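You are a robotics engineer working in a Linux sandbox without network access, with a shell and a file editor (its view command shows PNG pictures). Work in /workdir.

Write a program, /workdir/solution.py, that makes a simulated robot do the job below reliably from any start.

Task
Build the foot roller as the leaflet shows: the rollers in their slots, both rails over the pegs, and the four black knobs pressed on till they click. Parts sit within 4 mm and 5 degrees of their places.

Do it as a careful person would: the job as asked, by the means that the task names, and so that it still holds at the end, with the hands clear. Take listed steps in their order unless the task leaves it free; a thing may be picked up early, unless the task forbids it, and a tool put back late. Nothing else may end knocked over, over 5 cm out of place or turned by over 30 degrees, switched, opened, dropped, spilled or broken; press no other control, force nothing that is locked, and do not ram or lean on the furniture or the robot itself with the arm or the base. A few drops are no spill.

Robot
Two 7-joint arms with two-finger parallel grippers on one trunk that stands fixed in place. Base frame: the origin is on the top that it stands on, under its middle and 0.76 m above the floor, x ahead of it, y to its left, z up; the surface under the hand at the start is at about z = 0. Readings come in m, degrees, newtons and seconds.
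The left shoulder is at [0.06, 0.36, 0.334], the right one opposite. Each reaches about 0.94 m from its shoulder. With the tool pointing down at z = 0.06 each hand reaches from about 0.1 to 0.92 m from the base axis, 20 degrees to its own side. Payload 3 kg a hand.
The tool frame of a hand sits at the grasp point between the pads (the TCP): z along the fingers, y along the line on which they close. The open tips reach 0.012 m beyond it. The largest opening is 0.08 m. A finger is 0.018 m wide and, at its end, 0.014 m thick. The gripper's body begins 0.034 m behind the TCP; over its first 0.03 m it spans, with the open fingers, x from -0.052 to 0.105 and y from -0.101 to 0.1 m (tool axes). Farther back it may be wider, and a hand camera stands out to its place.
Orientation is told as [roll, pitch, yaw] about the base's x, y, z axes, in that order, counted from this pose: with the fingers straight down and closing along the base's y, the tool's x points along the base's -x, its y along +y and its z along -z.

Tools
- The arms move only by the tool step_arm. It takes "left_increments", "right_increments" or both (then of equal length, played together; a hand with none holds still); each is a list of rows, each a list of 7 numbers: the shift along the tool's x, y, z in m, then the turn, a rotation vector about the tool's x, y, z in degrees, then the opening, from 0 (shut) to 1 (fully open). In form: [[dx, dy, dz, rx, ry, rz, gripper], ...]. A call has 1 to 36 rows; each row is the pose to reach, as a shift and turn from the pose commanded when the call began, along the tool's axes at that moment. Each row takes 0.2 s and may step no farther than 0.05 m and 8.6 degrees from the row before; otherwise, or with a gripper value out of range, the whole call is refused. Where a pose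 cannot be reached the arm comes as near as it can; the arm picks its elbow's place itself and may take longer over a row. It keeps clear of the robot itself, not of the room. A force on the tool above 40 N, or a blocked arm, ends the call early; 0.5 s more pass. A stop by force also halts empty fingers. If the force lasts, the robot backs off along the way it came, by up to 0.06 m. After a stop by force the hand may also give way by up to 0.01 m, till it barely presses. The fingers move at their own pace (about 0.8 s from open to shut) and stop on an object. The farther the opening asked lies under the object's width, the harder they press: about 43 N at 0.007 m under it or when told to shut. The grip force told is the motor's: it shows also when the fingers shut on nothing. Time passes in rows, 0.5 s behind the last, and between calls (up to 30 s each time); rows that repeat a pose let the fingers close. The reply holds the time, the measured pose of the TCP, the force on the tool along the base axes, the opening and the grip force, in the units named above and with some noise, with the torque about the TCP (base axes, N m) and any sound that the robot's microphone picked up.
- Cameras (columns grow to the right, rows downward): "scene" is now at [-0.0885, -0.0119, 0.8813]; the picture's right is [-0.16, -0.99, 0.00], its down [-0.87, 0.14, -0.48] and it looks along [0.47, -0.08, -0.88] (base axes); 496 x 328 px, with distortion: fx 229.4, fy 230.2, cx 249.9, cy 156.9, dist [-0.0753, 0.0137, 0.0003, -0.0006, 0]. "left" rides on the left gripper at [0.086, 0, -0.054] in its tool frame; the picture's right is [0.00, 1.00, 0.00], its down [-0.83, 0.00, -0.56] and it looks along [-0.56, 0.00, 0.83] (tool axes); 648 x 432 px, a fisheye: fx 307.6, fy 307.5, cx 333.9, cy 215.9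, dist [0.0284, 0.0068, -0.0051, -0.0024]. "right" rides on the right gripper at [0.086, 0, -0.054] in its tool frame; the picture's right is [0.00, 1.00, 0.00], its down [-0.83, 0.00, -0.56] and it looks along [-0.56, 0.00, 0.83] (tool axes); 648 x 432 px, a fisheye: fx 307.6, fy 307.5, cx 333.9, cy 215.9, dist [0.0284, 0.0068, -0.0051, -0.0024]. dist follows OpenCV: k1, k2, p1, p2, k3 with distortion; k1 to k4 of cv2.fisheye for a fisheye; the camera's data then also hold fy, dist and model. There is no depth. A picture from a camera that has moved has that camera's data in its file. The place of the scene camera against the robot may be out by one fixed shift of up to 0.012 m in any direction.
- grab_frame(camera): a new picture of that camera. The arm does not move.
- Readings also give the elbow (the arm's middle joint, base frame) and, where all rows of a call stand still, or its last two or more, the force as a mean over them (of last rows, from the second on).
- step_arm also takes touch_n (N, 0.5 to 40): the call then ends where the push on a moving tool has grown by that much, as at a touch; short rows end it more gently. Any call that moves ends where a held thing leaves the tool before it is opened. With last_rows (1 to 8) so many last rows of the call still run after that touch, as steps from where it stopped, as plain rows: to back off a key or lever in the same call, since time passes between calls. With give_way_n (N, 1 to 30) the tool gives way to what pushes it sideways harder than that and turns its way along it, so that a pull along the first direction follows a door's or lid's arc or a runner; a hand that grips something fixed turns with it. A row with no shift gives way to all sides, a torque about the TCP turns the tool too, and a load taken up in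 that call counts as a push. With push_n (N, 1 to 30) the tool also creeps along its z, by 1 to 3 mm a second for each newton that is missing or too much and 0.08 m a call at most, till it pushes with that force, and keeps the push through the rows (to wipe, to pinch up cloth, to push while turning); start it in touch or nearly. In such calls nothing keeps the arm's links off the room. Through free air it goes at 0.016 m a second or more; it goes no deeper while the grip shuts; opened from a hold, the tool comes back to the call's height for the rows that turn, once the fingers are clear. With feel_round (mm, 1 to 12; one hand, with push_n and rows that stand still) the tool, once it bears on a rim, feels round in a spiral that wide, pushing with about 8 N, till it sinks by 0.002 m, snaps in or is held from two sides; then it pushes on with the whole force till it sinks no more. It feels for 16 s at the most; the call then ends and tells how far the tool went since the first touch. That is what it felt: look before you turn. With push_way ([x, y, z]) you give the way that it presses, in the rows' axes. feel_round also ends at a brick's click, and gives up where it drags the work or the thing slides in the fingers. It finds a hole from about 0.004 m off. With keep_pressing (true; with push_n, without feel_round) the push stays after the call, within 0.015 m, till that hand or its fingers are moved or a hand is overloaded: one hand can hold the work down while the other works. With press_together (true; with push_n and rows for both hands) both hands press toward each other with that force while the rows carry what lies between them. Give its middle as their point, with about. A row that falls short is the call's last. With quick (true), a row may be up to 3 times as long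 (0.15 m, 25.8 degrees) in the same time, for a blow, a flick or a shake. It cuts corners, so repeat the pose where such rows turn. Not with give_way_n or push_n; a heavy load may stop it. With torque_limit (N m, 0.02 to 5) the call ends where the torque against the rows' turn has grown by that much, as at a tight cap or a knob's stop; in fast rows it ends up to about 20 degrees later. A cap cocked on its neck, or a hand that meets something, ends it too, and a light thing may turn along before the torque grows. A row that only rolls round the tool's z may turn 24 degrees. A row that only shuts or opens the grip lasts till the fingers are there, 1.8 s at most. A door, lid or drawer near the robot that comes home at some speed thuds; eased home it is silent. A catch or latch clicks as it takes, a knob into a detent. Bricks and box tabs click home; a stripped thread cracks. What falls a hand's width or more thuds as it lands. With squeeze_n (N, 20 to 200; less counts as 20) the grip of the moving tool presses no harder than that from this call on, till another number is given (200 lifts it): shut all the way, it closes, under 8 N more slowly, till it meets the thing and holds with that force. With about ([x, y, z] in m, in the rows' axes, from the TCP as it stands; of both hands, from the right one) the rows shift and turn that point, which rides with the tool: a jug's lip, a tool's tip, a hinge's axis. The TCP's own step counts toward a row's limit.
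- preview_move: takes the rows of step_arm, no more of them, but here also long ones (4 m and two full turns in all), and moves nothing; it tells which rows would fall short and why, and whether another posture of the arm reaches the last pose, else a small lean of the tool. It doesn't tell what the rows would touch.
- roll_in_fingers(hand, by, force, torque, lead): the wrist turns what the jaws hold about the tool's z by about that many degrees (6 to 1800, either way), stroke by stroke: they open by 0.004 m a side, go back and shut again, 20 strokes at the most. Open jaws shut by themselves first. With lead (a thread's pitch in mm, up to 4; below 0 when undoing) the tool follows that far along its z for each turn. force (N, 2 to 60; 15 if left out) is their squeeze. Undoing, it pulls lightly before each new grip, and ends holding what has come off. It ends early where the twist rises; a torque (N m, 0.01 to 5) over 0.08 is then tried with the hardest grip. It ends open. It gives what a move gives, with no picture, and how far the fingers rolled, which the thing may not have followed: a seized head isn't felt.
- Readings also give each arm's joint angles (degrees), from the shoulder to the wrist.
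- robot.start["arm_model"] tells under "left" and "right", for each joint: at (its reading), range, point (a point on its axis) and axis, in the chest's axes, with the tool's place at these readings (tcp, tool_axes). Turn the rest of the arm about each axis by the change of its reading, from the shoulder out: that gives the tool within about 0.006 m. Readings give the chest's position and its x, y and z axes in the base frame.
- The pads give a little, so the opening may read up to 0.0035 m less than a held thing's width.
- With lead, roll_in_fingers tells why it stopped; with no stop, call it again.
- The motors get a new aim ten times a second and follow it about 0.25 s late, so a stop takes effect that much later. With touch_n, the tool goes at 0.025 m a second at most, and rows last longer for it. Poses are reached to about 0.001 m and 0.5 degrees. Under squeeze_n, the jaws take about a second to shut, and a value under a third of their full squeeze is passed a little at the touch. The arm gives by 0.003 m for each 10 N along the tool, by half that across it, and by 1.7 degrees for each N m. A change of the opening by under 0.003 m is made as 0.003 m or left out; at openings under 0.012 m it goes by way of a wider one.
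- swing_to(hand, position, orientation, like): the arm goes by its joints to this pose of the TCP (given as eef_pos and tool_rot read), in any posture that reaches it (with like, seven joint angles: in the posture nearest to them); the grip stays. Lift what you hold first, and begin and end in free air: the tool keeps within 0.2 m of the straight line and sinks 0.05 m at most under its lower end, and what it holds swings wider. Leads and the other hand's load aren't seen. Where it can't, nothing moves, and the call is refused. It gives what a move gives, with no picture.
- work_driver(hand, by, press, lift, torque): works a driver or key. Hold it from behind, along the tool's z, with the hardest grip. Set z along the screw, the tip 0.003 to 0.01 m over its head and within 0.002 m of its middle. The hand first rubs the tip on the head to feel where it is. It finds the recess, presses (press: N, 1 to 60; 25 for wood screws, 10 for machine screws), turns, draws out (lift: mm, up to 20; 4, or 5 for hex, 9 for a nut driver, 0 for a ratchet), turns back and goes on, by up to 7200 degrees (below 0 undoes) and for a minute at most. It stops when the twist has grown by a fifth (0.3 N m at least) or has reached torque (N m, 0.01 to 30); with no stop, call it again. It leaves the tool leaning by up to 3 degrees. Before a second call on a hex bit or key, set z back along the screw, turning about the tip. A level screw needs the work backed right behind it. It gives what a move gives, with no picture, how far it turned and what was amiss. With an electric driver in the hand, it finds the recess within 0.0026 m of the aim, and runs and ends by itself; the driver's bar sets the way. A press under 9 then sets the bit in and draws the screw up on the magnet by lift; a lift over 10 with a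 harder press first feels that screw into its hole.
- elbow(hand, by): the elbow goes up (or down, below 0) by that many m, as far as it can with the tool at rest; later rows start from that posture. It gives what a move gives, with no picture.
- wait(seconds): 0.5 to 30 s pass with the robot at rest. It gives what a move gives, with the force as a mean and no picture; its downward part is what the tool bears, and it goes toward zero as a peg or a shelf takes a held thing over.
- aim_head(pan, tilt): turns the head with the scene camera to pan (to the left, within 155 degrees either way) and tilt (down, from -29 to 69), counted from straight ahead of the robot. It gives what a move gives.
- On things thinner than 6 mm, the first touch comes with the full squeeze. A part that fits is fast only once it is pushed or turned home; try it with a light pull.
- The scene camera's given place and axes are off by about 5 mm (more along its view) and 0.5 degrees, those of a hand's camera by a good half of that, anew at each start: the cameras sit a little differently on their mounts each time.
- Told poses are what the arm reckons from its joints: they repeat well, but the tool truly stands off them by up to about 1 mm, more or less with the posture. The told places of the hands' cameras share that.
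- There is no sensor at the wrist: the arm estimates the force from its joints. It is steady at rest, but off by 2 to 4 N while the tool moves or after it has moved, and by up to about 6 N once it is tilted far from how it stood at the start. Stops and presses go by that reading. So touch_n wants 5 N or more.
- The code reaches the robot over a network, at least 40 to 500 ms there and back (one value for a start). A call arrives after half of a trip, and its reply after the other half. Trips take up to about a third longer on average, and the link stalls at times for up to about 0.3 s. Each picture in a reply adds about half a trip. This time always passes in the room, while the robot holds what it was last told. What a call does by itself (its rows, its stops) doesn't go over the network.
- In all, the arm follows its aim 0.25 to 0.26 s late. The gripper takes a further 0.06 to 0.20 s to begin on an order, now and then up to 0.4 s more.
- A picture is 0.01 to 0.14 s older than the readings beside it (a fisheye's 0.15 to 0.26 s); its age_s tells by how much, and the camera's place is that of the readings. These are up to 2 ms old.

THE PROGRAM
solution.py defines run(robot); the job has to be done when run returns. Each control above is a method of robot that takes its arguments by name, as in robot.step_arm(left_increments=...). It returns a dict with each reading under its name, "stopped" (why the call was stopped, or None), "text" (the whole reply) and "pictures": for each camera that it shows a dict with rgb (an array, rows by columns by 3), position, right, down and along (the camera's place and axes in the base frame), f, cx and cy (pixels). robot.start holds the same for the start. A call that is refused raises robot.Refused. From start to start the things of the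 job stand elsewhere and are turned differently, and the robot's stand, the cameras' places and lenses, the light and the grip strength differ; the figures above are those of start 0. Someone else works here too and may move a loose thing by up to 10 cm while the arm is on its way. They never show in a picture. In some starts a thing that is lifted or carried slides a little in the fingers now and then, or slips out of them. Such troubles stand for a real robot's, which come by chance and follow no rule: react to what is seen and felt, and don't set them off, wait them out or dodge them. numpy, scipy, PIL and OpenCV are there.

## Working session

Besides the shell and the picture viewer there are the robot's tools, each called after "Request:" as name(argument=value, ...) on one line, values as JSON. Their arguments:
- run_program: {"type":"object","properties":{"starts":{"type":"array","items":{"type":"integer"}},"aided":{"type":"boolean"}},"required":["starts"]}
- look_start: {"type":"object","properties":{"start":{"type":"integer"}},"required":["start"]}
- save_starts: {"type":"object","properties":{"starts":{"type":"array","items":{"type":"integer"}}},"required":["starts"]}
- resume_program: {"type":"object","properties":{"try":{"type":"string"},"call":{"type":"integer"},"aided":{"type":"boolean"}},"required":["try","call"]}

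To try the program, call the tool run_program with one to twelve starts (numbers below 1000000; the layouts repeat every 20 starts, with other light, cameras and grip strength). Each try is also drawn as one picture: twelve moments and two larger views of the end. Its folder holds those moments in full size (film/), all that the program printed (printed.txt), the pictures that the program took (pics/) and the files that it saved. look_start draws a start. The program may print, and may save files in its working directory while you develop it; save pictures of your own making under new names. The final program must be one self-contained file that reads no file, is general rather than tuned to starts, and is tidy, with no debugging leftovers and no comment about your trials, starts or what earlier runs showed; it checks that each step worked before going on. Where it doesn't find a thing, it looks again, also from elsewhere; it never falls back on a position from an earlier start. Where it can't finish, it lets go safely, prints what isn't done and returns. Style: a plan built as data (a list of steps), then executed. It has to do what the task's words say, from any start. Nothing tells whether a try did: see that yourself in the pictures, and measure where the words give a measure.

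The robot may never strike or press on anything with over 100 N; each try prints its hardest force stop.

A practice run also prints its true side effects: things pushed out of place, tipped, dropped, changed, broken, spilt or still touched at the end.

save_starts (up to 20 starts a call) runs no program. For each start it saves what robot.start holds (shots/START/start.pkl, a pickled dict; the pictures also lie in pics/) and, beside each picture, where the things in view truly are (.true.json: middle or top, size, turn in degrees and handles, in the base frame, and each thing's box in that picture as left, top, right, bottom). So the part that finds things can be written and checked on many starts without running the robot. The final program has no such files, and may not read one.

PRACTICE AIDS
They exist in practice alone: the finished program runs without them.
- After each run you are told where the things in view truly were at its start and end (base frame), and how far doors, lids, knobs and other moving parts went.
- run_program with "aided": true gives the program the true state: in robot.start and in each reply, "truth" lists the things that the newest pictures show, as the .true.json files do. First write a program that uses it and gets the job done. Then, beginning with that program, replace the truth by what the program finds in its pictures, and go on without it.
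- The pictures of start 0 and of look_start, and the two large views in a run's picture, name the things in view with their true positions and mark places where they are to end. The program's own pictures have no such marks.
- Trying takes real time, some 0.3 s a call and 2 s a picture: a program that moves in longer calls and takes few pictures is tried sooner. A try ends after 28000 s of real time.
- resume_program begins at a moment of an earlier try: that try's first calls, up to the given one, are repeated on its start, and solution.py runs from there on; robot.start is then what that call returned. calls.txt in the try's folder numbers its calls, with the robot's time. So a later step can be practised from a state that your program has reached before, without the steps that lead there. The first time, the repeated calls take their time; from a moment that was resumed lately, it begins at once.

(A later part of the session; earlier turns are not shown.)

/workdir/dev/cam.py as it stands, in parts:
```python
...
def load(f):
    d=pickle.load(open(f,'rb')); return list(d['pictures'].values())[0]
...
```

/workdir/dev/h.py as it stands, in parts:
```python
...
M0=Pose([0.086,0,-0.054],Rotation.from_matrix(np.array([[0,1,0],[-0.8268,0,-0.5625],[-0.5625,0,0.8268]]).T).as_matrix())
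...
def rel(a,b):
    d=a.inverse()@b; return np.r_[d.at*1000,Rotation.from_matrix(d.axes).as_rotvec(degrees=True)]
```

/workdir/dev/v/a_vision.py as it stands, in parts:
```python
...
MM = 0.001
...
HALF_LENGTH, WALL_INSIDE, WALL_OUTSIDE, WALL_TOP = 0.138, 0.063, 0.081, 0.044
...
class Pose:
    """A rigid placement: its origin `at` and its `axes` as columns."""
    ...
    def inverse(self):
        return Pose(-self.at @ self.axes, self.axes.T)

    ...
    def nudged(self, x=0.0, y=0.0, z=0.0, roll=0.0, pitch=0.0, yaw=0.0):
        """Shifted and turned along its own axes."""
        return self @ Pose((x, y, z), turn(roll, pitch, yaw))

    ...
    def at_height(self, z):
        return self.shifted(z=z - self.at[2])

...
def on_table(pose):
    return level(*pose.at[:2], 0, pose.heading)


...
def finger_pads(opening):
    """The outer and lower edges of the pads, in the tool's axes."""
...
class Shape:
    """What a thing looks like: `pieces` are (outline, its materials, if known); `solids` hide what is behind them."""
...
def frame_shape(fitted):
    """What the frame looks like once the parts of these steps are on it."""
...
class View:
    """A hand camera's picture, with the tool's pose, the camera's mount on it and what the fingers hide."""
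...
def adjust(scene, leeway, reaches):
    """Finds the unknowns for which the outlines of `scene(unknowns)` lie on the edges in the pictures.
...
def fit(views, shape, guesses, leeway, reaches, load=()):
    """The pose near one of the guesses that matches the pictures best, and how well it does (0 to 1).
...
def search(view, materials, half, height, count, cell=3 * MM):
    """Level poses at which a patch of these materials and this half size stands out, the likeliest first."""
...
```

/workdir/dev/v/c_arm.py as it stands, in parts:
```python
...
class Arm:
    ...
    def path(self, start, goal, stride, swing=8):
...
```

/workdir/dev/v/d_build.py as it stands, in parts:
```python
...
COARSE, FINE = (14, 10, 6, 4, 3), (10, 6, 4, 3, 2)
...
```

Request:
run_program(starts=[132,133,134,135,136,137,138,139,140,141,142,143], aided=false)

```text
start 132: the program ran to its end; ended at 484 s after 301 calls; force stops 0; side effects: none; picture: runs/020_start132/film.png
truly, at the start (base frame, m): foot roller frame middle [0.315, -0.028, 0.034], turned -100.0 degrees; ribbed roller middle [0.326, 0.21, 0.021], turned 0.0 degrees; knobbly roller middle [0.232, 0.21, 0.021], turned 0.0 degrees; beaded roller middle [0.279, 0.21, 0.021], turned 0.0 degrees; beaded roller middle [0.42, 0.21, 0.021], turned 0.0 degrees; knobbly roller middle [0.468, 0.21, 0.021], turned 180.0 degrees; ribbed roller middle [0.374, 0.21, 0.021], turned 180.0 degrees; keeper rail middle [0.34, -0.196, 0.021], turned -90.0 degrees; keeper rail middle [0.34, -0.25, 0.021], turned -90.0 degrees; press knob middle [0.25, -0.313, 0.014], turned -90.0 degrees; press knob middle [0.31, -0.313, 0.014], turned -90.0 degrees; press knob middle [0.37, -0.313, 0.014], turned -90.0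 degrees; press knob middle [0.43, -0.313, 0.014], turned -90.0 degrees; foot roller leaflet middle [0.655, -0.084, 0.133], turned -94.0 degrees; right foot roller parts tray middle [0.34, -0.253, 0.008], turned -90.0 degrees; table box left latch middle [0.287, -0.427, 0.119], turned to 148.0 degrees (shut 0.0, open 150.0)
truly, at the end (base frame, m): foot roller frame middle [0.311, -0.026, 0.034], turned -100.0 degrees; ribbed roller middle [0.203, -0.008, 0.038], turned -10.0 degrees; knobbly roller middle [0.247, -0.015, 0.038], turned 170.0 degrees; beaded roller middle [0.289, -0.022, 0.038], turned -10.0 degrees; beaded roller middle [0.333, -0.03, 0.038], turned -10.0 degrees; knobbly roller middle [0.376, -0.037, 0.038], turned -10.0 degrees; ribbed roller middle [0.419, -0.045, 0.038], turned 170.0 degrees; keeper rail middle [0.3, -0.097, 0.049], turned -99.0 degrees; keeper rail middle [0.323, 0.045, 0.049], turned -100.0 degrees; press knob middle [0.212, -0.082, 0.065], turned -174.0 degrees; press knob middle [0.237, 0.06, 0.065], turned 170.0 degrees; press knob middle [0.386, -0.112, 0.065], turned -9.0 degrees; press knob middle [0.41, 0.03, 0.065], turned -10.0 degrees
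truly, parts that move: table box left latch turns from 0 (shut) to 150 (open) degrees: 148 at the start, 148 to 148 on the way, 148 at the end; table box carry handle turns from 0 (shut) to 92 (open) degrees: -0 at the start, -0 to -0 on the way, -0 at the end

start 133: the program ran to its end; ended at 493 s after 290 calls; force stops 0; side effects: none; picture: runs/020_start133/film.png
truly, at the start (base frame, m): foot roller frame middle [0.347, -0.041, 0.034], turned -93.0 degrees; ribbed roller middle [0.316, 0.178, 0.021], turned -5.0 degrees; knobbly roller middle [0.223, 0.187, 0.021], turned -5.0 degrees; beaded roller middle [0.269, 0.183, 0.021], turned -5.0 degrees; beaded roller middle [0.41, 0.17, 0.021], turned -5.0 degrees; knobbly roller middle [0.458, 0.165, 0.021], turned 175.0 degrees; ribbed roller middle [0.365, 0.174, 0.021], turned 175.0 degrees; keeper rail middle [0.325, -0.199, 0.021], turned -87.0 degrees; keeper rail middle [0.327, -0.253, 0.021], turned -87.0 degrees; press knob middle [0.24, -0.32, 0.014], turned -87.0 degrees; press knob middle [0.3, -0.317, 0.014], turned -87.0 degrees; press knob middle [0.36, -0.314, 0.014], turned -87.0 degrees; press knob middle [0.42, -0.312, 0.014], turned -87.0 degrees; foot roller leaflet middle [0.649, -0.019, 0.133], turned -81.0 degrees; table box carry handle middle [0.537, -0.59, 0.018], turned to -0.0 degrees (shut 0.0, open 92.0); box lid middle [0.55, -0.59, 0.007], turned -92.0 degrees
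truly, at the end (base frame, m): foot roller frame middle [0.347, -0.041, 0.034], turned -93.0 degrees; ribbed roller middle [0.237, -0.035, 0.038], turned -3.0 degrees; knobbly roller middle [0.282, -0.037, 0.038], turned 177.0 degrees; beaded roller middle [0.324, -0.04, 0.038], turned -3.0 degrees; beaded roller middle [0.37, -0.043, 0.038], turned -3.0 degrees; knobbly roller middle [0.413, -0.043, 0.038], turned -3.0 degrees; ribbed roller middle [0.457, -0.047, 0.038], turned 177.0 degrees; keeper rail middle [0.343, -0.113, 0.049], turned -93.0 degrees; keeper rail middle [0.352, 0.031, 0.049], turned -93.0 degrees; press knob middle [0.255, -0.108, 0.065], turned -151.0 degrees; press knob middle [0.263, 0.036, 0.065], turned 180.0 degrees; press knob middle [0.431, -0.117, 0.065], turned 0.0 degrees; press knob middle [0.439, 0.026, 0.065], turned 0.0 degrees
truly, parts that move: table box carry handle turns from 0 (shut) to 92 (open) degrees: -0 at the start, -0 to -0 on the way, -0 at the end; table box left latch turns from 0 (shut) to 150 (open) degrees: 148 at the start, 148 to 148 on the way, 148 at the end

start 134: the program ran to its end; ended at 547 s after 329 calls; force stops 0; side effects: none; picture: runs/020_start134/film.png
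truly, at the start (base frame, m): foot roller frame middle [0.265, -0.04, 0.034], turned -90.0 degrees; ribbed roller middle [0.277, 0.166, 0.021], turned 2.0 degrees; knobbly roller middle [0.183, 0.163, 0.021], turned 2.0 degrees; beaded roller middle [0.23, 0.164, 0.021], turned 2.0 degrees; beaded roller middle [0.371, 0.17, 0.021], turned 2.0 degrees; knobbly roller middle [0.42, 0.172, 0.021], turned -178.0 degrees; ribbed roller middle [0.326, 0.168, 0.021], turned -178.0 degrees; keeper rail middle [0.295, -0.201, 0.021], turned -87.0 degrees; keeper rail middle [0.297, -0.255, 0.021], turned -87.0 degrees; press knob middle [0.211, -0.322, 0.014], turned -87.0 degrees; press knob middle [0.271, -0.319, 0.014], turned -87.0 degrees; press knob middle [0.331, -0.316, 0.014], turned -87.0 degrees; press knob middle [0.39, -0.313, 0.014], turned -87.0 degrees; table box left latch middle [0.237, -0.427, 0.119], turned to 148.0 degrees (shut 0.0, open 150.0); foot roller leaflet middle [0.592, -0.06, 0.133], turned -89.0 degrees; right foot roller parts tray middle [0.298, -0.258, 0.008], turned -87.0 degrees
truly, at the end (base frame, m): foot roller frame middle [0.264, -0.04, 0.034], turned -90.0 degrees; ribbed roller middle [0.154, -0.04, 0.038], turned 0.0 degrees; knobbly roller middle [0.199, -0.041, 0.038], turned 180.0 degrees; beaded roller middle [0.243, -0.041, 0.038], turned 0.0 degrees; beaded roller middle [0.287, -0.041, 0.038], turned 0.0 degrees; knobbly roller middle [0.33, -0.041, 0.038], turned 0.0 degrees; ribbed roller middle [0.375, -0.041, 0.038], turned 180.0 degrees; keeper rail middle [0.265, -0.112, 0.049], turned -90.0 degrees; keeper rail middle [0.265, 0.031, 0.049], turned -90.0 degrees; press knob middle [0.176, -0.112, 0.065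], turned -132.0 degrees; press knob middle [0.177, 0.032, 0.065], turned -151.0 degrees; press knob middle [0.352, -0.112, 0.065], turned 3.0 degrees; press knob middle [0.353, 0.032, 0.065], turned 3.0 degrees
truly, parts that move: table box left latch turns from 0 (shut) to 150 (open) degrees: 148 at the start, 148 to 148 on the way, 148 at the end; table box carry handle turns from 0 (shut) to 92 (open) degrees: -0 at the start, -0 to -0 on the way, -0 at the end

start 135: the program ran to its end; ended at 588 s after 295 calls; force stops 0; side effects: none; picture: runs/020_start135/film.png
truly, at the start (base frame, m): foot roller frame middle [0.361, -0.069, 0.034], turned -93.0 degrees; ribbed roller middle [0.368, 0.163, 0.021], turned -1.0 degrees; knobbly roller middle [0.274, 0.165, 0.021], turned -1.0 degrees; beaded roller middle [0.321, 0.164, 0.021], turned -1.0 degrees; beaded roller middle [0.462, 0.161, 0.021], turned -1.0 degrees; knobbly roller middle [0.511, 0.161, 0.021], turned 179.0 degrees; ribbed roller middle [0.417, 0.162, 0.021], turned 179.0 degrees; keeper rail middle [0.35, -0.24, 0.021], turned -86.0 degrees; keeper rail middle [0.354, -0.294, 0.021], turned -86.0 degrees; press knob middle [0.27, -0.363, 0.014], turned -86.0 degrees; press knob middle [0.329, -0.359, 0.014], turned -86.0 degrees; press knob middle [0.389, -0.354, 0.014], turned -86.0 degrees; press knob middle [0.449, -0.35, 0.014], turned -86.0 degrees; foot roller leaflet middle [0.683, -0.072, 0.133], turned -91.0 degrees; table box left latch middle [0.337, -0.477, 0.119], turned to 148.0 degrees (shut 0.0, open 150.0); right foot roller parts tray middle [0.355, -0.297, 0.008], turned -86.0 degrees
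truly, at the end (base frame, m): foot roller frame middle [0.361, -0.07, 0.034], turned -93.0 degrees; ribbed roller middle [0.251, -0.063, 0.038], turned -3.0 degrees; knobbly roller middle [0.296, -0.066, 0.038], turned 177.0 degrees; beaded roller middle [0.34, -0.069, 0.038], turned -3.0 degrees; beaded roller middle [0.384, -0.071, 0.038], turned -3.0 degrees; knobbly roller middle [0.427, -0.073, 0.038], turned -3.0 degrees; ribbed roller middle [0.471, -0.076, 0.038], turned 177.0 degrees; keeper rail middle [0.358, -0.141, 0.049], turned -93.0 degrees; keeper rail middle [0.366, 0.002, 0.049], turned -93.0 degrees; press knob middle [0.269, -0.137, 0.065], turned -177.0 degrees; press knob middle [0.277, 0.007, 0.065], turned -177.0 degrees; press knob middle [0.445, -0.146, 0.065], turned 2.0 degrees; press knob middle [0.453, -0.002, 0.065], turned 3.0 degrees; table box left latch middle [0.337, -0.477, 0.119], turned to 148.0 degrees (shut 0.0, open 150.0)
truly, parts that move: table box left latch turns from 0 (shut) to 150 (open) degrees: 148 at the start, 148 to 148 on the way, 148 at the end; table box carry handle turns from 0 (shut) to 92 (open) degrees: -0 at the start, -0 to -0 on the way, -0 at the end

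start 136: the program ran to its end; ended at 517 s after 338 calls; force stops 0; side effects: none; picture: runs/020_start136/film.png
truly, at the start (base frame, m): foot roller frame middle [0.309, -0.128, 0.034], turned -96.0 degrees; ribbed roller middle [0.311, 0.114, 0.021], turned 4.0 degrees; knobbly roller middle [0.217, 0.107, 0.021], turned 4.0 degrees; beaded roller middle [0.264, 0.11, 0.021], turned 4.0 degrees; beaded roller middle [0.405, 0.121, 0.021], turned 4.0 degrees; knobbly roller middle [0.453, 0.125, 0.021], turned -176.0 degrees; ribbed roller middle [0.36, 0.118, 0.021], turned -176.0 degrees; keeper rail middle [0.34, -0.296, 0.021], turned -90.0 degrees; keeper rail middle [0.34, -0.35, 0.021], turned -90.0 degrees; press knob middle [0.25, -0.413, 0.014], turned -90.0 degrees; press knob middle [0.31, -0.413, 0.014], turned -90.0 degrees; press knob middle [0.37, -0.413, 0.014], turned -90.0 degrees; press knob middle [0.43, -0.413, 0.014], turned -90.0 degrees; table box left latch middle [0.287, -0.527, 0.119], turned to 148.0 degrees (shut 0.0, open 150.0); foot roller leaflet middle [0.665, -0.153, 0.133], turned -90.0 degrees; storage box middle [0.29, -0.7, 0.08], turned -89.0 degrees
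truly, at the end (base frame, m): foot roller frame middle [0.308, -0.129, 0.034], turned -96.0 degrees; ribbed roller middle [0.199, -0.117, 0.038], turned -6.0 degrees; knobbly roller middle [0.243, -0.122, 0.038], turned 174.0 degrees; beaded roller middle [0.287, -0.126, 0.038], turned 174.0 degrees; beaded roller middle [0.33, -0.131, 0.038], turned -6.0 degrees; knobbly roller middle [0.374, -0.136, 0.038], turned -6.0 degrees; ribbed roller middle [0.418, -0.14, 0.038], turned 174.0 degrees; keeper rail middle [0.301, -0.2, 0.049], turned -96.0 degrees; keeper rail middle [0.317, -0.058, 0.049], turned -96.0 degrees; press knob middle [0.213, -0.191, 0.065], turned -174.0 degrees; press knob middle [0.229, -0.048, 0.065], turned 174.0 degrees; press knob middle [0.388, -0.209, 0.065], turned -6.0 degrees; press knob middle [0.404, -0.066, 0.065], turned 17.0 degrees
truly, parts that move: table box left latch turns from 0 (shut) to 150 (open) degrees: 148 at the start, 148 to 148 on the way, 148 at the end; table box carry handle turns from 0 (shut) to 92 (open) degrees: -0 at the start, -0 to -0 on the way, -0 at the end

start 137: the program ran to its end; ended at 592 s after 326 calls; force stops 0; side effects: none; picture: runs/020_start137/film.png
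truly, at the start (base frame, m): foot roller frame middle [0.407, -0.092, 0.034], turned -89.0 degrees; ribbed roller middle [0.357, 0.13, 0.021], turned -1.0 degrees; knobbly roller middle [0.263, 0.131, 0.021], turned -1.0 degrees; beaded roller middle [0.31, 0.131, 0.021], turned -1.0 degrees; beaded roller middle [0.451, 0.129, 0.021], turned -1.0 degrees; knobbly roller middle [0.499, 0.128, 0.021], turned 179.0 degrees; ribbed roller middle [0.405, 0.129, 0.021], turned 179.0 degrees; keeper rail middle [0.348, -0.25, 0.021], turned -93.0 degrees; keeper rail middle [0.345, -0.304, 0.021], turned -93.0 degrees; press knob middle [0.252, -0.362, 0.014], turned -93.0 degrees; press knob middle [0.312, -0.365, 0.014], turned -93.0 degrees; press knob middle [0.372, -0.369, 0.014], turned -93.0 degrees; press knob middle [0.432, -0.372, 0.014], turned -93.0 degrees; table box left latch middle [0.337, -0.477, 0.119], turned to 148.0 degrees (shut 0.0, open 150.0); right foot roller parts tray middle [0.345, -0.307, 0.008], turned -93.0 degrees; foot roller leaflet middle [0.677, -0.062, 0.133], turned -92.0 degrees
truly, at the end (base frame, m): foot roller frame middle [0.405, -0.092, 0.034], turned -90.0 degrees; ribbed roller middle [0.295, -0.093, 0.038], turned 0.0 degrees; knobbly roller middle [0.339, -0.093, 0.038], turned -180.0 degrees; beaded roller middle [0.383, -0.093, 0.038], turned 0.0 degrees; beaded roller middle [0.427, -0.093, 0.038], turned 0.0 degrees; knobbly roller middle [0.471, -0.092, 0.038], turned 0.0 degrees; ribbed roller middle [0.515, -0.092, 0.038], turned -180.0 degrees; keeper rail middle [0.404, -0.021, 0.049], turned -90.0 degrees; keeper rail middle [0.405, -0.164, 0.049], turned -90.0 degrees; press knob middle [0.317, -0.164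, 0.065], turned -154.0 degrees; press knob middle [0.317, -0.02, 0.065], turned 176.0 degrees; press knob middle [0.493, -0.164, 0.065], turned -3.0 degrees; press knob middle [0.493, -0.02, 0.065], turned -4.0 degrees; table box left latch middle [0.337, -0.477, 0.119], turned to 148.0 degrees (shut 0.0, open 150.0)
truly, parts that move: table box left latch turns from 0 (shut) to 150 (open) degrees: 148 at the start, 148 to 148 on the way, 148 at the end; table box carry handle turns from 0 (shut) to 92 (open) degrees: -0 at the start, -0 to -0 on the way, -0 at the end

start 138: the program ran to its end; ended at 685 s after 322 calls; force stops 0; side effects: none; picture: runs/020_start138/film.png
truly, at the start (base frame, m): foot roller frame middle [0.319, -0.035, 0.034], turned -97.0 degrees; ribbed roller middle [0.322, 0.199, 0.021], turned 6.0 degrees; knobbly roller middle [0.229, 0.189, 0.021], turned 6.0 degrees; beaded roller middle [0.275, 0.194, 0.021], turned 6.0 degrees; beaded roller middle [0.416, 0.208, 0.021], turned 6.0 degrees; knobbly roller middle [0.464, 0.213, 0.021], turned -174.0 degrees; ribbed roller middle [0.371, 0.204, 0.021], turned -174.0 degrees; keeper rail middle [0.353, -0.197, 0.021], turned -90.0 degrees; keeper rail middle [0.354, -0.251, 0.021], turned -90.0 degrees; press knob middle [0.264, -0.315, 0.014], turned -90.0 degrees; press knob middle [0.324, -0.314, 0.014], turned -90.0 degrees; press knob middle [0.384, -0.314, 0.014], turned -90.0 degrees; press knob middle [0.444, -0.313, 0.014], turned -90.0 degrees; foot roller leaflet middle [0.665, 0.015, 0.133], turned -87.0 degrees; right foot roller parts tray middle [0.354, -0.254, 0.008], turned -90.0 degrees; table box left latch middle [0.287,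 -0.427, 0.119], turned to 148.0 degrees (shut 0.0, open 150.0)
truly, at the end (base frame, m): foot roller frame middle [0.318, -0.035, 0.034], turned -97.0 degrees; ribbed roller middle [0.209, -0.023, 0.038], turned -7.0 degrees; knobbly roller middle [0.253, -0.027, 0.038], turned -7.0 degrees; beaded roller middle [0.297, -0.034, 0.038], turned 173.0 degrees; beaded roller middle [0.34, -0.038, 0.038], turned -7.0 degrees; knobbly roller middle [0.383, -0.044, 0.038], turned -7.0 degrees; ribbed roller middle [0.428, -0.049, 0.038], turned 173.0 degrees; keeper rail middle [0.309, -0.107, 0.049], turned -97.0 degrees; keeper rail middle [0.327, 0.035, 0.049], turned 83.0 degrees; press knob middle [0.222, -0.096, 0.065], turned 146.0 degrees; press knob middle [0.239, 0.047, 0.065], turned 174.0 degrees; press knob middle [0.397, -0.118, 0.065], turned 21.0 degrees; press knob middle [0.414, 0.025, 0.065], turned 20.0 degrees
truly, parts that move: table box left latch turns from 0 (shut) to 150 (open) degrees: 148 at the start, 148 to 148 on the way, 148 at the end; table box carry handle turns from 0 (shut) to 92 (open) degrees: -0 at the start, -0 to -0 on the way, -0 at the end
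the rail at +0, +72 mm on the frame: the left hand did not get to its goal: stopped in row 4 (left hand): the held thing left the tool; the commanded pose is now the measured one

start 139: the program ran to its end; ended at 602 s after 315 calls; force stops 0; side effects: none; picture: runs/020_start139/film.png
truly, at the start (base frame, m): foot roller frame middle [0.4, -0.03, 0.034], turned -91.0 degrees; ribbed roller middle [0.366, 0.176, 0.021], turned -2.0 degrees; knobbly roller middle [0.272, 0.18, 0.021], turned -2.0 degrees; beaded roller middle [0.319, 0.178, 0.021], turned -2.0 degrees; beaded roller middle [0.46, 0.172, 0.021], turned -2.0 degrees; knobbly roller middle [0.509, 0.17, 0.021], turned 178.0 degrees; ribbed roller middle [0.415, 0.174, 0.021], turned 178.0 degrees; keeper rail middle [0.371, -0.191, 0.021], turned -87.0 degrees; keeper rail middle [0.374, -0.245, 0.021], turned -87.0 degrees; press knob middle [0.288, -0.313, 0.014], turned -87.0 degrees; press knob middle [0.348, -0.31, 0.014], turned -87.0 degrees; press knob middle [0.407, -0.307, 0.014], turned -87.0 degrees; press knob middle [0.467, -0.304, 0.014], turned -87.0 degrees; table box left latch middle [0.337, -0.427, 0.119], turned to 148.0 degrees (shut 0.0, open 150.0); foot roller leaflet middle [0.689, 0.01, 0.133], turned -97.0 degrees; right foot roller parts tray middle [0.374, -0.248, 0.008], turned -87.0 degrees
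truly, at the end (base frame, m): foot roller frame middle [0.396, -0.028, 0.034], turned -91.0 degrees; ribbed roller middle [0.286, -0.026, 0.038], turned -1.0 degrees; knobbly roller middle [0.33, -0.027, 0.038], turned 179.0 degrees; beaded roller middle [0.374, -0.028, 0.038], turned -1.0 degrees; beaded roller middle [0.417, -0.03, 0.038], turned -1.0 degrees; knobbly roller middle [0.462, -0.03, 0.038], turned -1.0 degrees; ribbed roller middle [0.506, -0.031, 0.038], turned 179.0 degrees; keeper rail middle [0.394, -0.101, 0.049], turned -91.0 degrees; keeper rail middle [0.397, 0.043, 0.049], turned -91.0 degrees; press knob middle [0.306, -0.099, 0.065], turned -177.0 degrees; press knob middle [0.309, 0.045, 0.065], turned -178.0 degrees; press knob middle [0.482, -0.102, 0.065], turned 2.0 degrees; press knob middle [0.485, 0.042, 0.065], turned 2.0 degrees; table box left latch middle [0.337, -0.427, 0.119], turned to 148.0 degrees (shut 0.0, open 150.0)
truly, parts that move: table box left latch turns from 0 (shut) to 150 (open) degrees: 148 at the start, 148 to 148 on the way, 148 at the end; table box carry handle turns from 0 (shut) to 92 (open) degrees: -0 at the start, -0 to -0 on the way, -0 at the end
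calibrating the right camera: the pictures of the frame disagree
calibrating the right camera: the pictures of the frame disagree

start 140: the program ran to its end; ended at 553 s after 292 calls; force stops 0; side effects: none; picture: runs/020_start140/film.png
truly, at the start (base frame, m): foot roller frame middle [0.322, -0.034, 0.034], turned -94.0 degrees; ribbed roller middle [0.316, 0.194, 0.021], turned -4.0 degrees; knobbly roller middle [0.223, 0.201, 0.021], turned -4.0 degrees; beaded roller middle [0.269, 0.198, 0.021], turned -4.0 degrees; beaded roller middle [0.41, 0.187, 0.021], turned -4.0 degrees; knobbly roller middle [0.459, 0.184, 0.021], turned 176.0 degrees; ribbed roller middle [0.365, 0.191, 0.021], turned 176.0 degrees; keeper rail middle [0.338, -0.197, 0.021], turned -93.0 degrees; keeper rail middle [0.335, -0.251, 0.021], turned -93.0 degrees; press knob middle [0.242, -0.309, 0.014], turned -93.0 degrees; press knob middle [0.302, -0.312, 0.014], turned -93.0 degrees; press knob middle [0.362, -0.315, 0.014], turned -93.0 degrees; press knob middle [0.422, -0.318, 0.014], turned -93.0 degrees; table box left latch middle [0.287, -0.427, 0.119], turned to 148.0 degrees (shut 0.0, open 150.0); foot roller leaflet middle [0.657, -0.065, 0.133], turned -86.0 degrees; table box carry handle middle [0.537, -0.59, 0.018], turned to -0.0 degrees (shut 0.0, open 92.0)
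truly, at the end (base frame, m): foot roller frame middle [0.323, -0.035, 0.034], turned -94.0 degrees; ribbed roller middle [0.213, -0.028, 0.038], turned -4.0 degrees; knobbly roller middle [0.257, -0.03, 0.038], turned 176.0 degrees; beaded roller middle [0.301, -0.034, 0.038], turned -4.0 degrees; beaded roller middle [0.345, -0.037, 0.038], turned -4.0 degrees; knobbly roller middle [0.388, -0.04, 0.038], turned -4.0 degrees; ribbed roller middle [0.432, -0.043, 0.038], turned 176.0 degrees; keeper rail middle [0.328, 0.037, 0.049], turned -94.0 degrees; keeper rail middle [0.317, -0.106, 0.049], turned -94.0 degrees; press knob middle [0.229, -0.1, 0.065], turned -158.0 degrees; press knob middle [0.24, 0.043, 0.065], turned 173.0 degrees; press knob middle [0.405, -0.113, 0.065], turned -7.0 degrees; press knob middle [0.416, 0.031, 0.065], turned -8.0 degrees
truly, parts that move: table box left latch turns from 0 (shut) to 150 (open) degrees: 148 at the start, 148 to 148 on the way, 148 at the end; table box carry handle turns from 0 (shut) to 92 (open) degrees: -0 at the start, -0 to -0 on the way, -0 at the end

start 141: the program ran to its end; ended at 551 s after 289 calls; force stops 0; side effects: none; picture: runs/020_start141/film.png
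truly, at the start (base frame, m): foot roller frame middle [0.391, -0.018, 0.034], turned -89.0 degrees; ribbed roller middle [0.367, 0.207, 0.021], turned -4.0 degrees; knobbly roller middle [0.273, 0.213, 0.021], turned -4.0 degrees; beaded roller middle [0.32, 0.21, 0.021], turned -4.0 degrees; beaded roller middle [0.461, 0.201, 0.021], turned -4.0 degrees; knobbly roller middle [0.51, 0.197, 0.021], turned 176.0 degrees; ribbed roller middle [0.416, 0.204, 0.021], turned 176.0 degrees; keeper rail middle [0.375, -0.192, 0.021], turned -94.0 degrees; keeper rail middle [0.372, -0.246, 0.021], turned -94.0 degrees; press knob middle [0.278, -0.303, 0.014], turned -94.0 degrees; press knob middle [0.338, -0.306, 0.014], turned -94.0 degrees; press knob middle [0.397, -0.31, 0.014], turned -94.0 degrees; press knob middle [0.457, -0.314, 0.014], turned -94.0 degrees; table box left latch middle [0.337, -0.427, 0.119], turned to 148.0 degrees (shut 0.0, open 150.0); foot roller leaflet middle [0.714, -0.06, 0.133], turned -93.0 degrees; right foot roller parts tray middle [0.371, -0.249, 0.008], turned -94.0 degrees
truly, at the end (base frame, m): foot roller frame middle [0.391, -0.018, 0.034], turned -89.0 degrees; ribbed roller middle [0.281, -0.019, 0.038], turned 0.0 degrees; knobbly roller middle [0.326, -0.018, 0.038], turned -179.0 degrees; beaded roller middle [0.37, -0.019, 0.038], turned 1.0 degrees; beaded roller middle [0.413, -0.018, 0.038], turned 0.0 degrees; knobbly roller middle [0.458, -0.017, 0.038], turned 1.0 degrees; ribbed roller middle [0.502, -0.017, 0.038], turned -180.0 degrees; keeper rail middle [0.39, 0.054, 0.049], turned -89.0 degrees; keeper rail middle [0.392, -0.089, 0.049], turned -89.0 degrees; press knob middle [0.304, -0.091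, 0.065], turned 175.0 degrees; press knob middle [0.303, 0.053, 0.065], turned 156.0 degrees; press knob middle [0.48, -0.089, 0.065], turned -4.0 degrees; press knob middle [0.479, 0.055, 0.065], turned -4.0 degrees; table box left latch middle [0.337, -0.427, 0.119], turned to 148.0 degrees (shut 0.0, open 150.0)
truly, parts that move: table box left latch turns from 0 (shut) to 150 (open) degrees: 148 at the start, 148 to 148 on the way, 148 at the end; table box carry handle turns from 0 (shut) to 92 (open) degrees: -0 at the start, -0 to -0 on the way, -0 at the end

start 142: the program ran to its end; ended at 527 s after 293 calls; force stops 0; side effects: none; picture: runs/020_start142/film.png
truly, at the start (base frame, m): foot roller frame middle [0.357, -0.029, 0.034], turned -82.0 degrees; ribbed roller middle [0.361, 0.195, 0.021], turned -1.0 degrees; knobbly roller middle [0.267, 0.196, 0.021], turned -1.0 degrees; beaded roller middle [0.314, 0.195, 0.021], turned -1.0 degrees; beaded roller middle [0.455, 0.194, 0.021], turned -1.0 degrees; knobbly roller middle [0.504, 0.193, 0.021], turned 179.0 degrees; ribbed roller middle [0.41, 0.194, 0.021], turned 179.0 degrees; keeper rail middle [0.383, -0.199, 0.021], turned -86.0 degrees; keeper rail middle [0.387, -0.253, 0.021], turned -86.0 degrees; press knob middle [0.302, -0.322, 0.014], turned -86.0 degrees; press knob middle [0.362, -0.318, 0.014], turned -86.0 degrees; press knob middle [0.422, -0.314, 0.014], turned -86.0 degrees; press knob middle [0.481, -0.31, 0.014], turned -86.0 degrees; table box left latch middle [0.337, -0.427, 0.119], turned to 148.0 degrees (shut 0.0, open 150.0); foot roller leaflet middle [0.693, -0.005, 0.133], turned -99.0 degrees; right foot roller parts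 tray middle [0.387, -0.256, 0.008], turned -86.0 degrees
truly, at the end (base frame, m): foot roller frame middle [0.356, -0.028, 0.034], turned -82.0 degrees; ribbed roller middle [0.247, -0.043, 0.038], turned 8.0 degrees; knobbly roller middle [0.291, -0.038, 0.038], turned -172.0 degrees; beaded roller middle [0.334, -0.032, 0.038], turned 7.0 degrees; beaded roller middle [0.377, -0.026, 0.038], turned 8.0 degrees; knobbly roller middle [0.42, -0.019, 0.038], turned 8.0 degrees; ribbed roller middle [0.465, -0.014, 0.038], turned -172.0 degrees; keeper rail middle [0.366, -0.099, 0.049], turned -82.0 degrees; keeper rail middle [0.347, 0.043, 0.049], turned -82.0 degrees; press knob middle [0.278, -0.112, 0.065], turned -168.0 degrees; press knob middle [0.259, 0.031, 0.065], turned -168.0 degrees; press knob middle [0.453, -0.088, 0.065], turned 12.0 degrees; press knob middle [0.433, 0.055, 0.065], turned 12.0 degrees; table box left latch middle [0.337, -0.427, 0.119], turned to 148.0 degrees (shut 0.0, open 150.0)
truly, parts that move: table box left latch turns from 0 (shut) to 150 (open) degrees: 148 at the start, 148 to 148 on the way, 148 at the end; table box carry handle turns from 0 (shut) to 92 (open) degrees: -0 at the start, -0 to -0 on the way, -0 at the end

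start 143: the program ran to its end; ended at 513 s after 311 calls; force stops 0; side effects: none; picture: runs/020_start143/film.png
truly, at the start (base frame, m): foot roller frame middle [0.323, -0.048, 0.034], turned -92.0 degrees; ribbed roller middle [0.307, 0.19, 0.021], turned 11.0 degrees; knobbly roller middle [0.215, 0.172, 0.021], turned 11.0 degrees; beaded roller middle [0.261, 0.181, 0.021], turned 11.0 degrees; beaded roller middle [0.4, 0.208, 0.021], turned 11.0 degrees; knobbly roller middle [0.447, 0.217, 0.021], turned -169.0 degrees; ribbed roller middle [0.355, 0.199, 0.021], turned -169.0 degrees; keeper rail middle [0.34, -0.196, 0.021], turned -90.0 degrees; keeper rail middle [0.34, -0.25, 0.021], turned -90.0 degrees; press knob middle [0.25, -0.313, 0.014], turned -90.0 degrees; press knob middle [0.31, -0.313, 0.014], turned -90.0 degrees; press knob middle [0.37, -0.313, 0.014], turned -90.0 degrees; press knob middle [0.43, -0.313, 0.014], turned -90.0 degrees; foot roller leaflet middle [0.661, -0.084, 0.133], turned -96.0 degrees; table box left latch middle [0.287, -0.427, 0.119], turned to 148.0 degrees (shut 0.0, open 150.0); right foot roller parts tray middle [0.34, -0.253, 0.008], turned -90.0 degrees
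truly, at the end (base frame, m): foot roller frame middle [0.321, -0.05, 0.034], turned -91.0 degrees; ribbed roller middle [0.21, -0.047, 0.038], turned -1.0 degrees; knobbly roller middle [0.255, -0.048, 0.038], turned 178.0 degrees; beaded roller middle [0.298, -0.049, 0.038], turned 179.0 degrees; beaded roller middle [0.342, -0.051, 0.038], turned -1.0 degrees; knobbly roller middle [0.386, -0.051, 0.038], turned -1.0 degrees; ribbed roller middle [0.43, -0.052, 0.038], turned 179.0 degrees; keeper rail middle [0.318, -0.122, 0.049], turned -91.0 degrees; keeper rail middle [0.322, 0.022, 0.049], turned -91.0 degrees; press knob middle [0.231, -0.12, 0.065], turned -162.0 degrees; press knob middle [0.234, 0.024, 0.065], turned 179.0 degrees; press knob middle [0.407, -0.124, 0.065], turned -1.0 degrees; press knob middle [0.41, 0.02, 0.065], turned -1.0 degrees
truly, parts that move: table box left latch turns from 0 (shut) to 150 (open) degrees: 148 at the start, 148 to 148 on the way, 148 at the end; table box carry handle turns from 0 (shut) to 92 (open) degrees: -0 at the start, -0 to -0 on the way, -0 at the end
the rail at +0, +72 mm on the frame: the left hand did not get to its goal: stopped in row 4 (left hand): the held thing left the tool; the commanded pose is now the measured one
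```

```bash
cd /workdir; cp solution.py dev/sol_020_final.py; ls runs/020_start139 runs/020_start139/pics | head -60; head -70 runs/020_start139/calls.txt | cut -c1-140; cat runs/020_start139/pics/00[1]*.json
```

```text
runs/020_start139:
calls.txt
film
film.png
pics
printed.txt
solution.py

runs/020_start139/pics:
000_left.json
000_left.png
000_right.json
000_right.png
000_scene.json
000_scene.png
011_left.json
011_left.png
013_left.json
013_left.png
016_left.json
016_left.png
018_left.json
018_left.png
021_left.json
021_left.png
031_right.json
031_right.png
033_right.json
033_right.png
036_right.json
036_right.png
038_right.json
038_right.png
041_right.json
041_right.png
045_right.json
045_right.png
047_right.json
047_right.png
050_right.json
050_right.png
052_right.json
052_right.png
055_right.json
055_right.png
058_right.json
058_right.png
060_right.json
060_right.png
064_right.json
064_right.png
066_right.json
066_right.png
069_right.json
069_right.png
071_right.json
071_right.png
074_right.json
074_right.png
078_right.json
1 1.5 s step_arm
2 4.2 s step_arm
3 5.2 s elbow
4 6.8 s step_arm
5 8.8 s step_arm
6 9.8 s elbow
7 13.2 s step_arm
8 14.7 s step_arm
9 15.0 s grab_frame
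10 16.5 s step_arm
11 16.7 s grab_frame
12 20.1 s step_arm
13 20.4 s grab_frame
14 23.8 s step_arm
15 24.1 s grab_frame
16 27.1 s step_arm
17 27.4 s grab_frame
18 39.0 s step_arm
19 43.8 s step_arm
20 45.1 s step_arm
21 46.6 s elbow
22 49.5 s step_arm
23 51.1 s step_arm
24 51.4 s grab_frame
25 52.9 s step_arm
26 53.1 s grab_frame
27 56.6 s step_arm
28 56.8 s grab_frame
29 60.3 s step_arm
30 60.5 s grab_frame
31 63.8 s step_arm
32 64.0 s grab_frame
33 77.7 s step_arm
34 79.1 s step_arm
35 79.3 s grab_frame
36 80.8 s step_arm
37 81.0 s grab_frame
38 84.2 s step_arm
39 84.5 s grab_frame
40 87.9 s step_arm
41 88.2 s grab_frame
42 91.4 s step_arm
43 91.7 s grab_frame
44 102.8 s step_arm
45 103.1 s grab_frame
46 104.5 s step_arm
47 104.8 s grab_frame
48 110.9 s step_arm
49 112.4 s step_arm
50 112.7 s grab_frame
51 114.2 s step_arm
52 114.4 s grab_frame
53 117.7 s step_arm
54 118.0 s grab_frame
55 121.4 s step_arm
56 121.7 s grab_frame
57 124.9 s step_arm
58 125.2 s grab_frame
59 138.7 s step_arm
60 140.1 s step_arm
61 140.3 s grab_frame
62 141.8 s step_arm
63 142.0 s grab_frame
64 145.2 s preview_move
65 148.7 s step_arm
66 148.9 s grab_frame
67 153.4 s step_arm
68 153.6 s grab_frame
69 155.8 s step_arm
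70 157.8 s step_armcat: 'runs/020_start139/pics/00[1]*.json': No such file or directory
```

View /workdir/runs/020_start138/film.png

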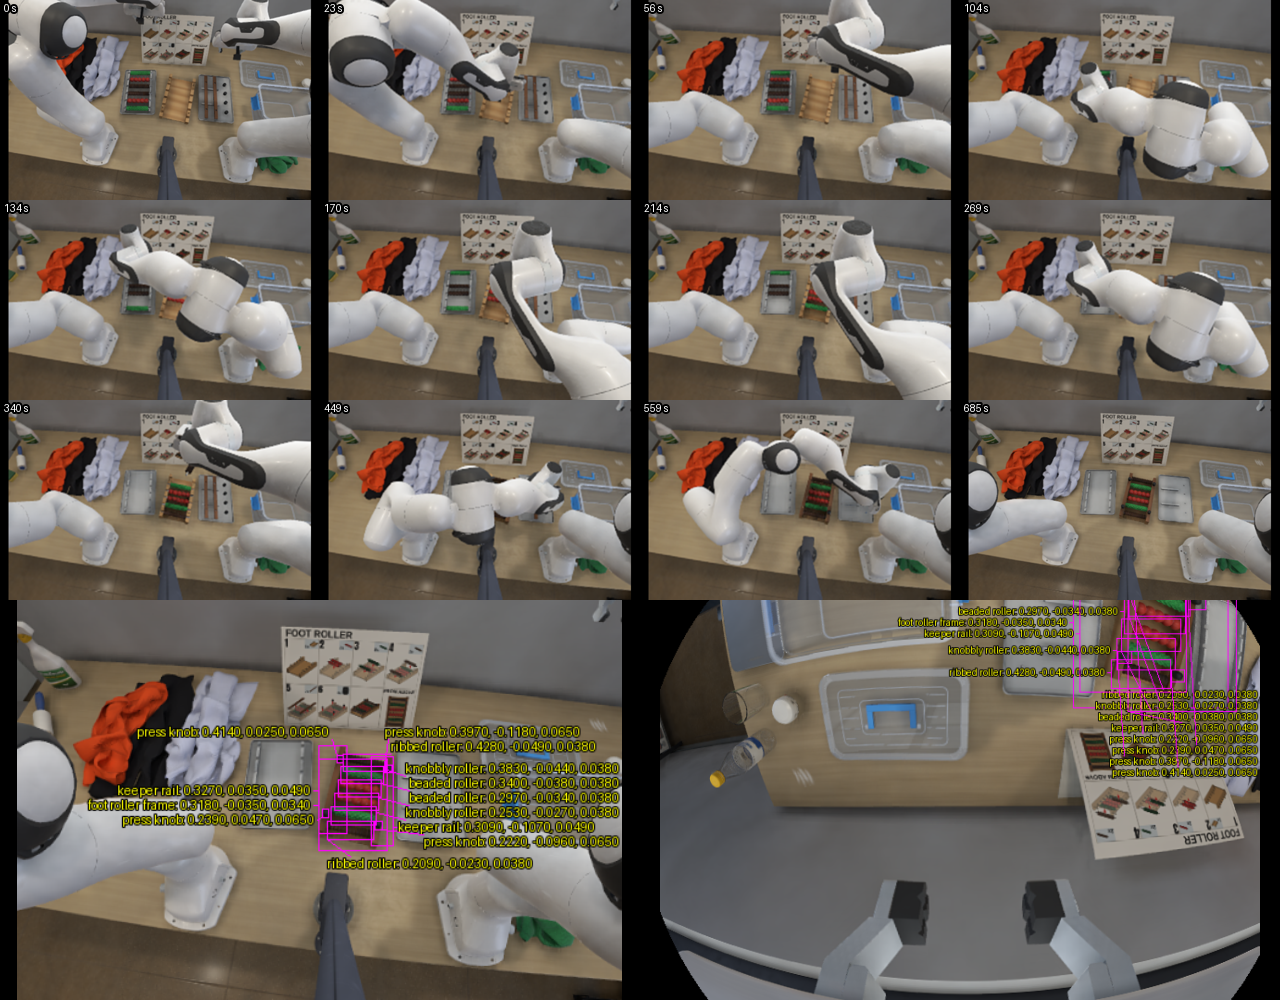

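```bash
cd /workdir/dev; cat ../runs/020_start139/pics/031_right.json; echo; cat > t39.py <<'E'
exec(open('h.py').read())
def pv(run,name,tc=None,opening=0.08):
    j=json.load(open(f'../runs/{run}/pics/{name}.json')); j['rgb']=cv2.imread(f'../runs/{run}/pics/{name}.png')[...,::-1].copy()
    cam=Pose(j['position'],Rotation.from_matrix(np.transpose([j[a] for a in ('right','down','along')])).as_matrix())
    return View(j,cam@M0.inverse(),M0,opening,tc)
def fit_mount2(views, shape, pose, mount):
    pads = Shape(((finger_pads(views[0].opening), None),))
    for pad_views, upward, turned, reaches in (([], MM / 100, 0.02, (20, 20, 20, 14, 14, 14, 10, 6, 4)),
                                               (views, MM / 2, 0.4, (8, 6, 4, 3, 2, 2))):
        def scene(x):
            return ([(view, shape, pose.nudged(*x[:6]), mount.nudged(*x[6:]), ()) for view in views]
                    + [(view, pads, view.tool, mount.nudged(*x[6:]), None) for view in pad_views])
        leeway = 0.01, 0.01, upward, turned / 2, turned / 2, 2, *[5 * MM] * 3, *[turned] * 3
        change, matched = adjust(scene, leeway, reaches)
        pose, mount = pose.nudged(*change[:6]), mount.nudged(*change[6:])
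    return pose, mount, matched
if __name__=='__main__':
  run='020_start139'
  names=sorted(os.path.basename(f)[:-5] for f in glob.glob(f'../runs/{run}/pics/0[3-7]*_right.json'))
  print(names)
  for grp in (names[0:5],names[5:10],names[12:17]):
    v0=pv(run,grp[0]); views=[v0]+[pv(run,n,v0.table_colour) for n in grp[1:]]
    shape=frame_shape([])
    spots=search(views[0],{'wood','shaded wood'},(HALF_LENGTH,WALL_OUTSIDE),0.03,2)
    fr,q=fit(views[:2],shape,[s.at_height(0).nudged(x) for s in spots for x in (0,-0.018,0.018)],(0.015,0.015,2*MM,0.2,0.2,3),COARSE)
    print(grp,fr.at*1000,fr.heading,q)
    for shift in 5*MM*np.vstack([np.zeros(3),np.eye(3),-np.eye(3)]):
        p,m,q=fit_mount2(views,shape,on_table(fr),M0.nudged(*shift))
        print('  ',p.at*1000,'%.1f'%p.heading,rel(M0,m),(q*100).round())
E
OMP_NUM_THREADS=1 python t39.py
```

```text
{"position": [0.144, -0.0837, 0.3849], "right": [-0.0054, 1.0, 0.0022], "down": [0.828, 0.0033, 0.5607], "along": [0.5607, 0.005, -0.828], "f": 307.6, "cx": 333.9, "cy": 215.9, "fy": 307.5, "dist": [0.0284, 0.0068, -0.0051, -0.0024], "model": "fisheye", "age_s": 0.227}
['031_right', '033_right', '036_right', '038_right', '041_right', '045_right', '047_right', '050_right', '052_right', '055_right', '058_right', '060_right', '064_right', '066_right', '069_right', '071_right', '074_right', '078_right']
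['031_right', '033_right', '036_right', '038_right', '041_right'] [396.1 -41.8   3.1] -1.2568517004884938 0.9156077265080509
   [394.7 -36.6   2.4] -0.1 [ 2.6 -1.9  1.  -0.1  0.4 -1.1] [89. 84. 86. 43. 18. 50. 67. 56. 50. 53.]
   [400.1 -32.5   1.2] -0.9 [ 5.5 -0.4  4.5 -0.4  0.5 -0.1] [ 86.  83.  82.  91.  87.  98. 100. 100. 100. 100.]
   [395.1 -40.8   3.1] -0.7 [-1.8 -1.3  0.3 -0.1  0.4 -0.4] [90. 83. 85. 19. 18. 53. 53. 49. 84. 71.]
   [394.7 -36.6   2.4] -0.1 [ 2.6 -1.9  1.  -0.1  0.4 -1.1] [89. 85. 86. 44. 18. 50. 64. 56. 50. 53.]
   [395.1 -40.6   3.2] -0.7 [-1.7 -1.3  0.3 -0.1  0.4 -0.4] [90. 83. 85. 19. 17. 58. 59. 54. 84. 74.]
   [400.1 -32.5   1.2] -0.9 [ 5.5 -0.4  4.5 -0.4  0.5 -0.1] [ 86.  83.  82.  91.  87.  98. 100. 100. 100. 100.]
   [394.6 -36.8  -0.8] -0.2 [ 2.4 -4.5  3.9 -0.2  0.4 -1. ] [90. 83. 87. 43. 19. 38. 34. 28. 27. 27.]
['045_right', '047_right', '050_right', '052_right', '055_right'] [395.8 -42.3   3.2] -1.2441079961503037 0.909719718817592
   [400.1 -32.9   0.8] -0.9 [ 5.4 -0.4  4.4 -0.4  0.5 -0.1] [ 85.  84.  87.  88.  87. 100. 100. 100. 100.  98.]
   [400.1 -32.9   0.8] -0.9 [ 5.4 -0.4  4.4 -0.4  0.5 -0.1] [ 85.  84.  87.  88.  87. 100. 100. 100. 100.  98.]
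   [395.6 -40.7   3.2] -0.6 [-2.  -1.3  0.1 -0.2  0.5 -0.5] [88. 84. 88. 15. 19. 67. 71. 73. 81. 68.]
   [396.5 -35.3   1.9] -0.8 [ 4.3 -0.9  1.2 -0.1  0.3 -0.1] [87. 85. 80. 42. 20. 73. 74. 80. 73. 77.]
   [395.6 -40.8   3.2] -0.6 [-2.  -1.3  0.  -0.2  0.5 -0.5] [88. 84. 88. 17. 19. 66. 71. 72. 80. 66.]
   [400.1 -32.9   0.8] -0.9 [ 5.4 -0.4  4.4 -0.4  0.5 -0.1] [ 85.  84.  87.  88.  87. 100. 100. 100. 100.  98.]
   [395.8 -35.9   2.2] -0.8 [ 3.9 -1.1  0.3 -0.1  0.3 -0.1] [87. 85. 78. 38. 20. 71. 71. 76. 73. 74.]
['064_right', '066_right', '069_right', '071_right', '074_right'] [394.9 -41.8   3.9] -1.3207009980818984 0.943752326730435
   [400.1 -32.7   0.8] -1.0 [ 5.5 -0.4  4.5 -0.4  0.5 -0.1] [ 89.  87.  89.  90.  86. 100.  91. 100. 100.  98.]
   [400.1 -32.7   0.8] -1.0 [ 5.5 -0.4  4.5 -0.4  0.5 -0.1] [ 89.  87.  89.  90.  86. 100.  93. 100. 100.  98.]
   [395.5 -37.4  -0.4] -1.0 [ 0.6 -4.5  3.1 -0.4  0.5 -0. ] [89. 88. 89. 43. 15.  7. 19. 16. 13. 16.]
   [400.1 -32.7   0.8] -1.0 [ 5.5 -0.4  4.5 -0.4  0.5 -0.1] [ 89.  87.  89.  90.  86. 100.  91. 100. 100.  98.]
   [394.6 -37.1  -0.5] -0.6 [ 3.2 -4.   3.6 -0.   0.2 -0.6] [89. 86. 82. 32. 18. 37. 37. 28. 32. 28.]
   [400.1 -32.7   0.8] -1.0 [ 5.5 -0.4  4.5 -0.4  0.5 -0.1] [ 89.  87.  89.  90.  86. 100.  92. 100. 100.  98.]
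   [400.1 -32.7   0.8] -1.0 [ 5.5 -0.4  4.5 -0.4  0.5 -0.1] [ 89.  87.  89.  90.  86. 100.  91. 100. 100.  98.]
```

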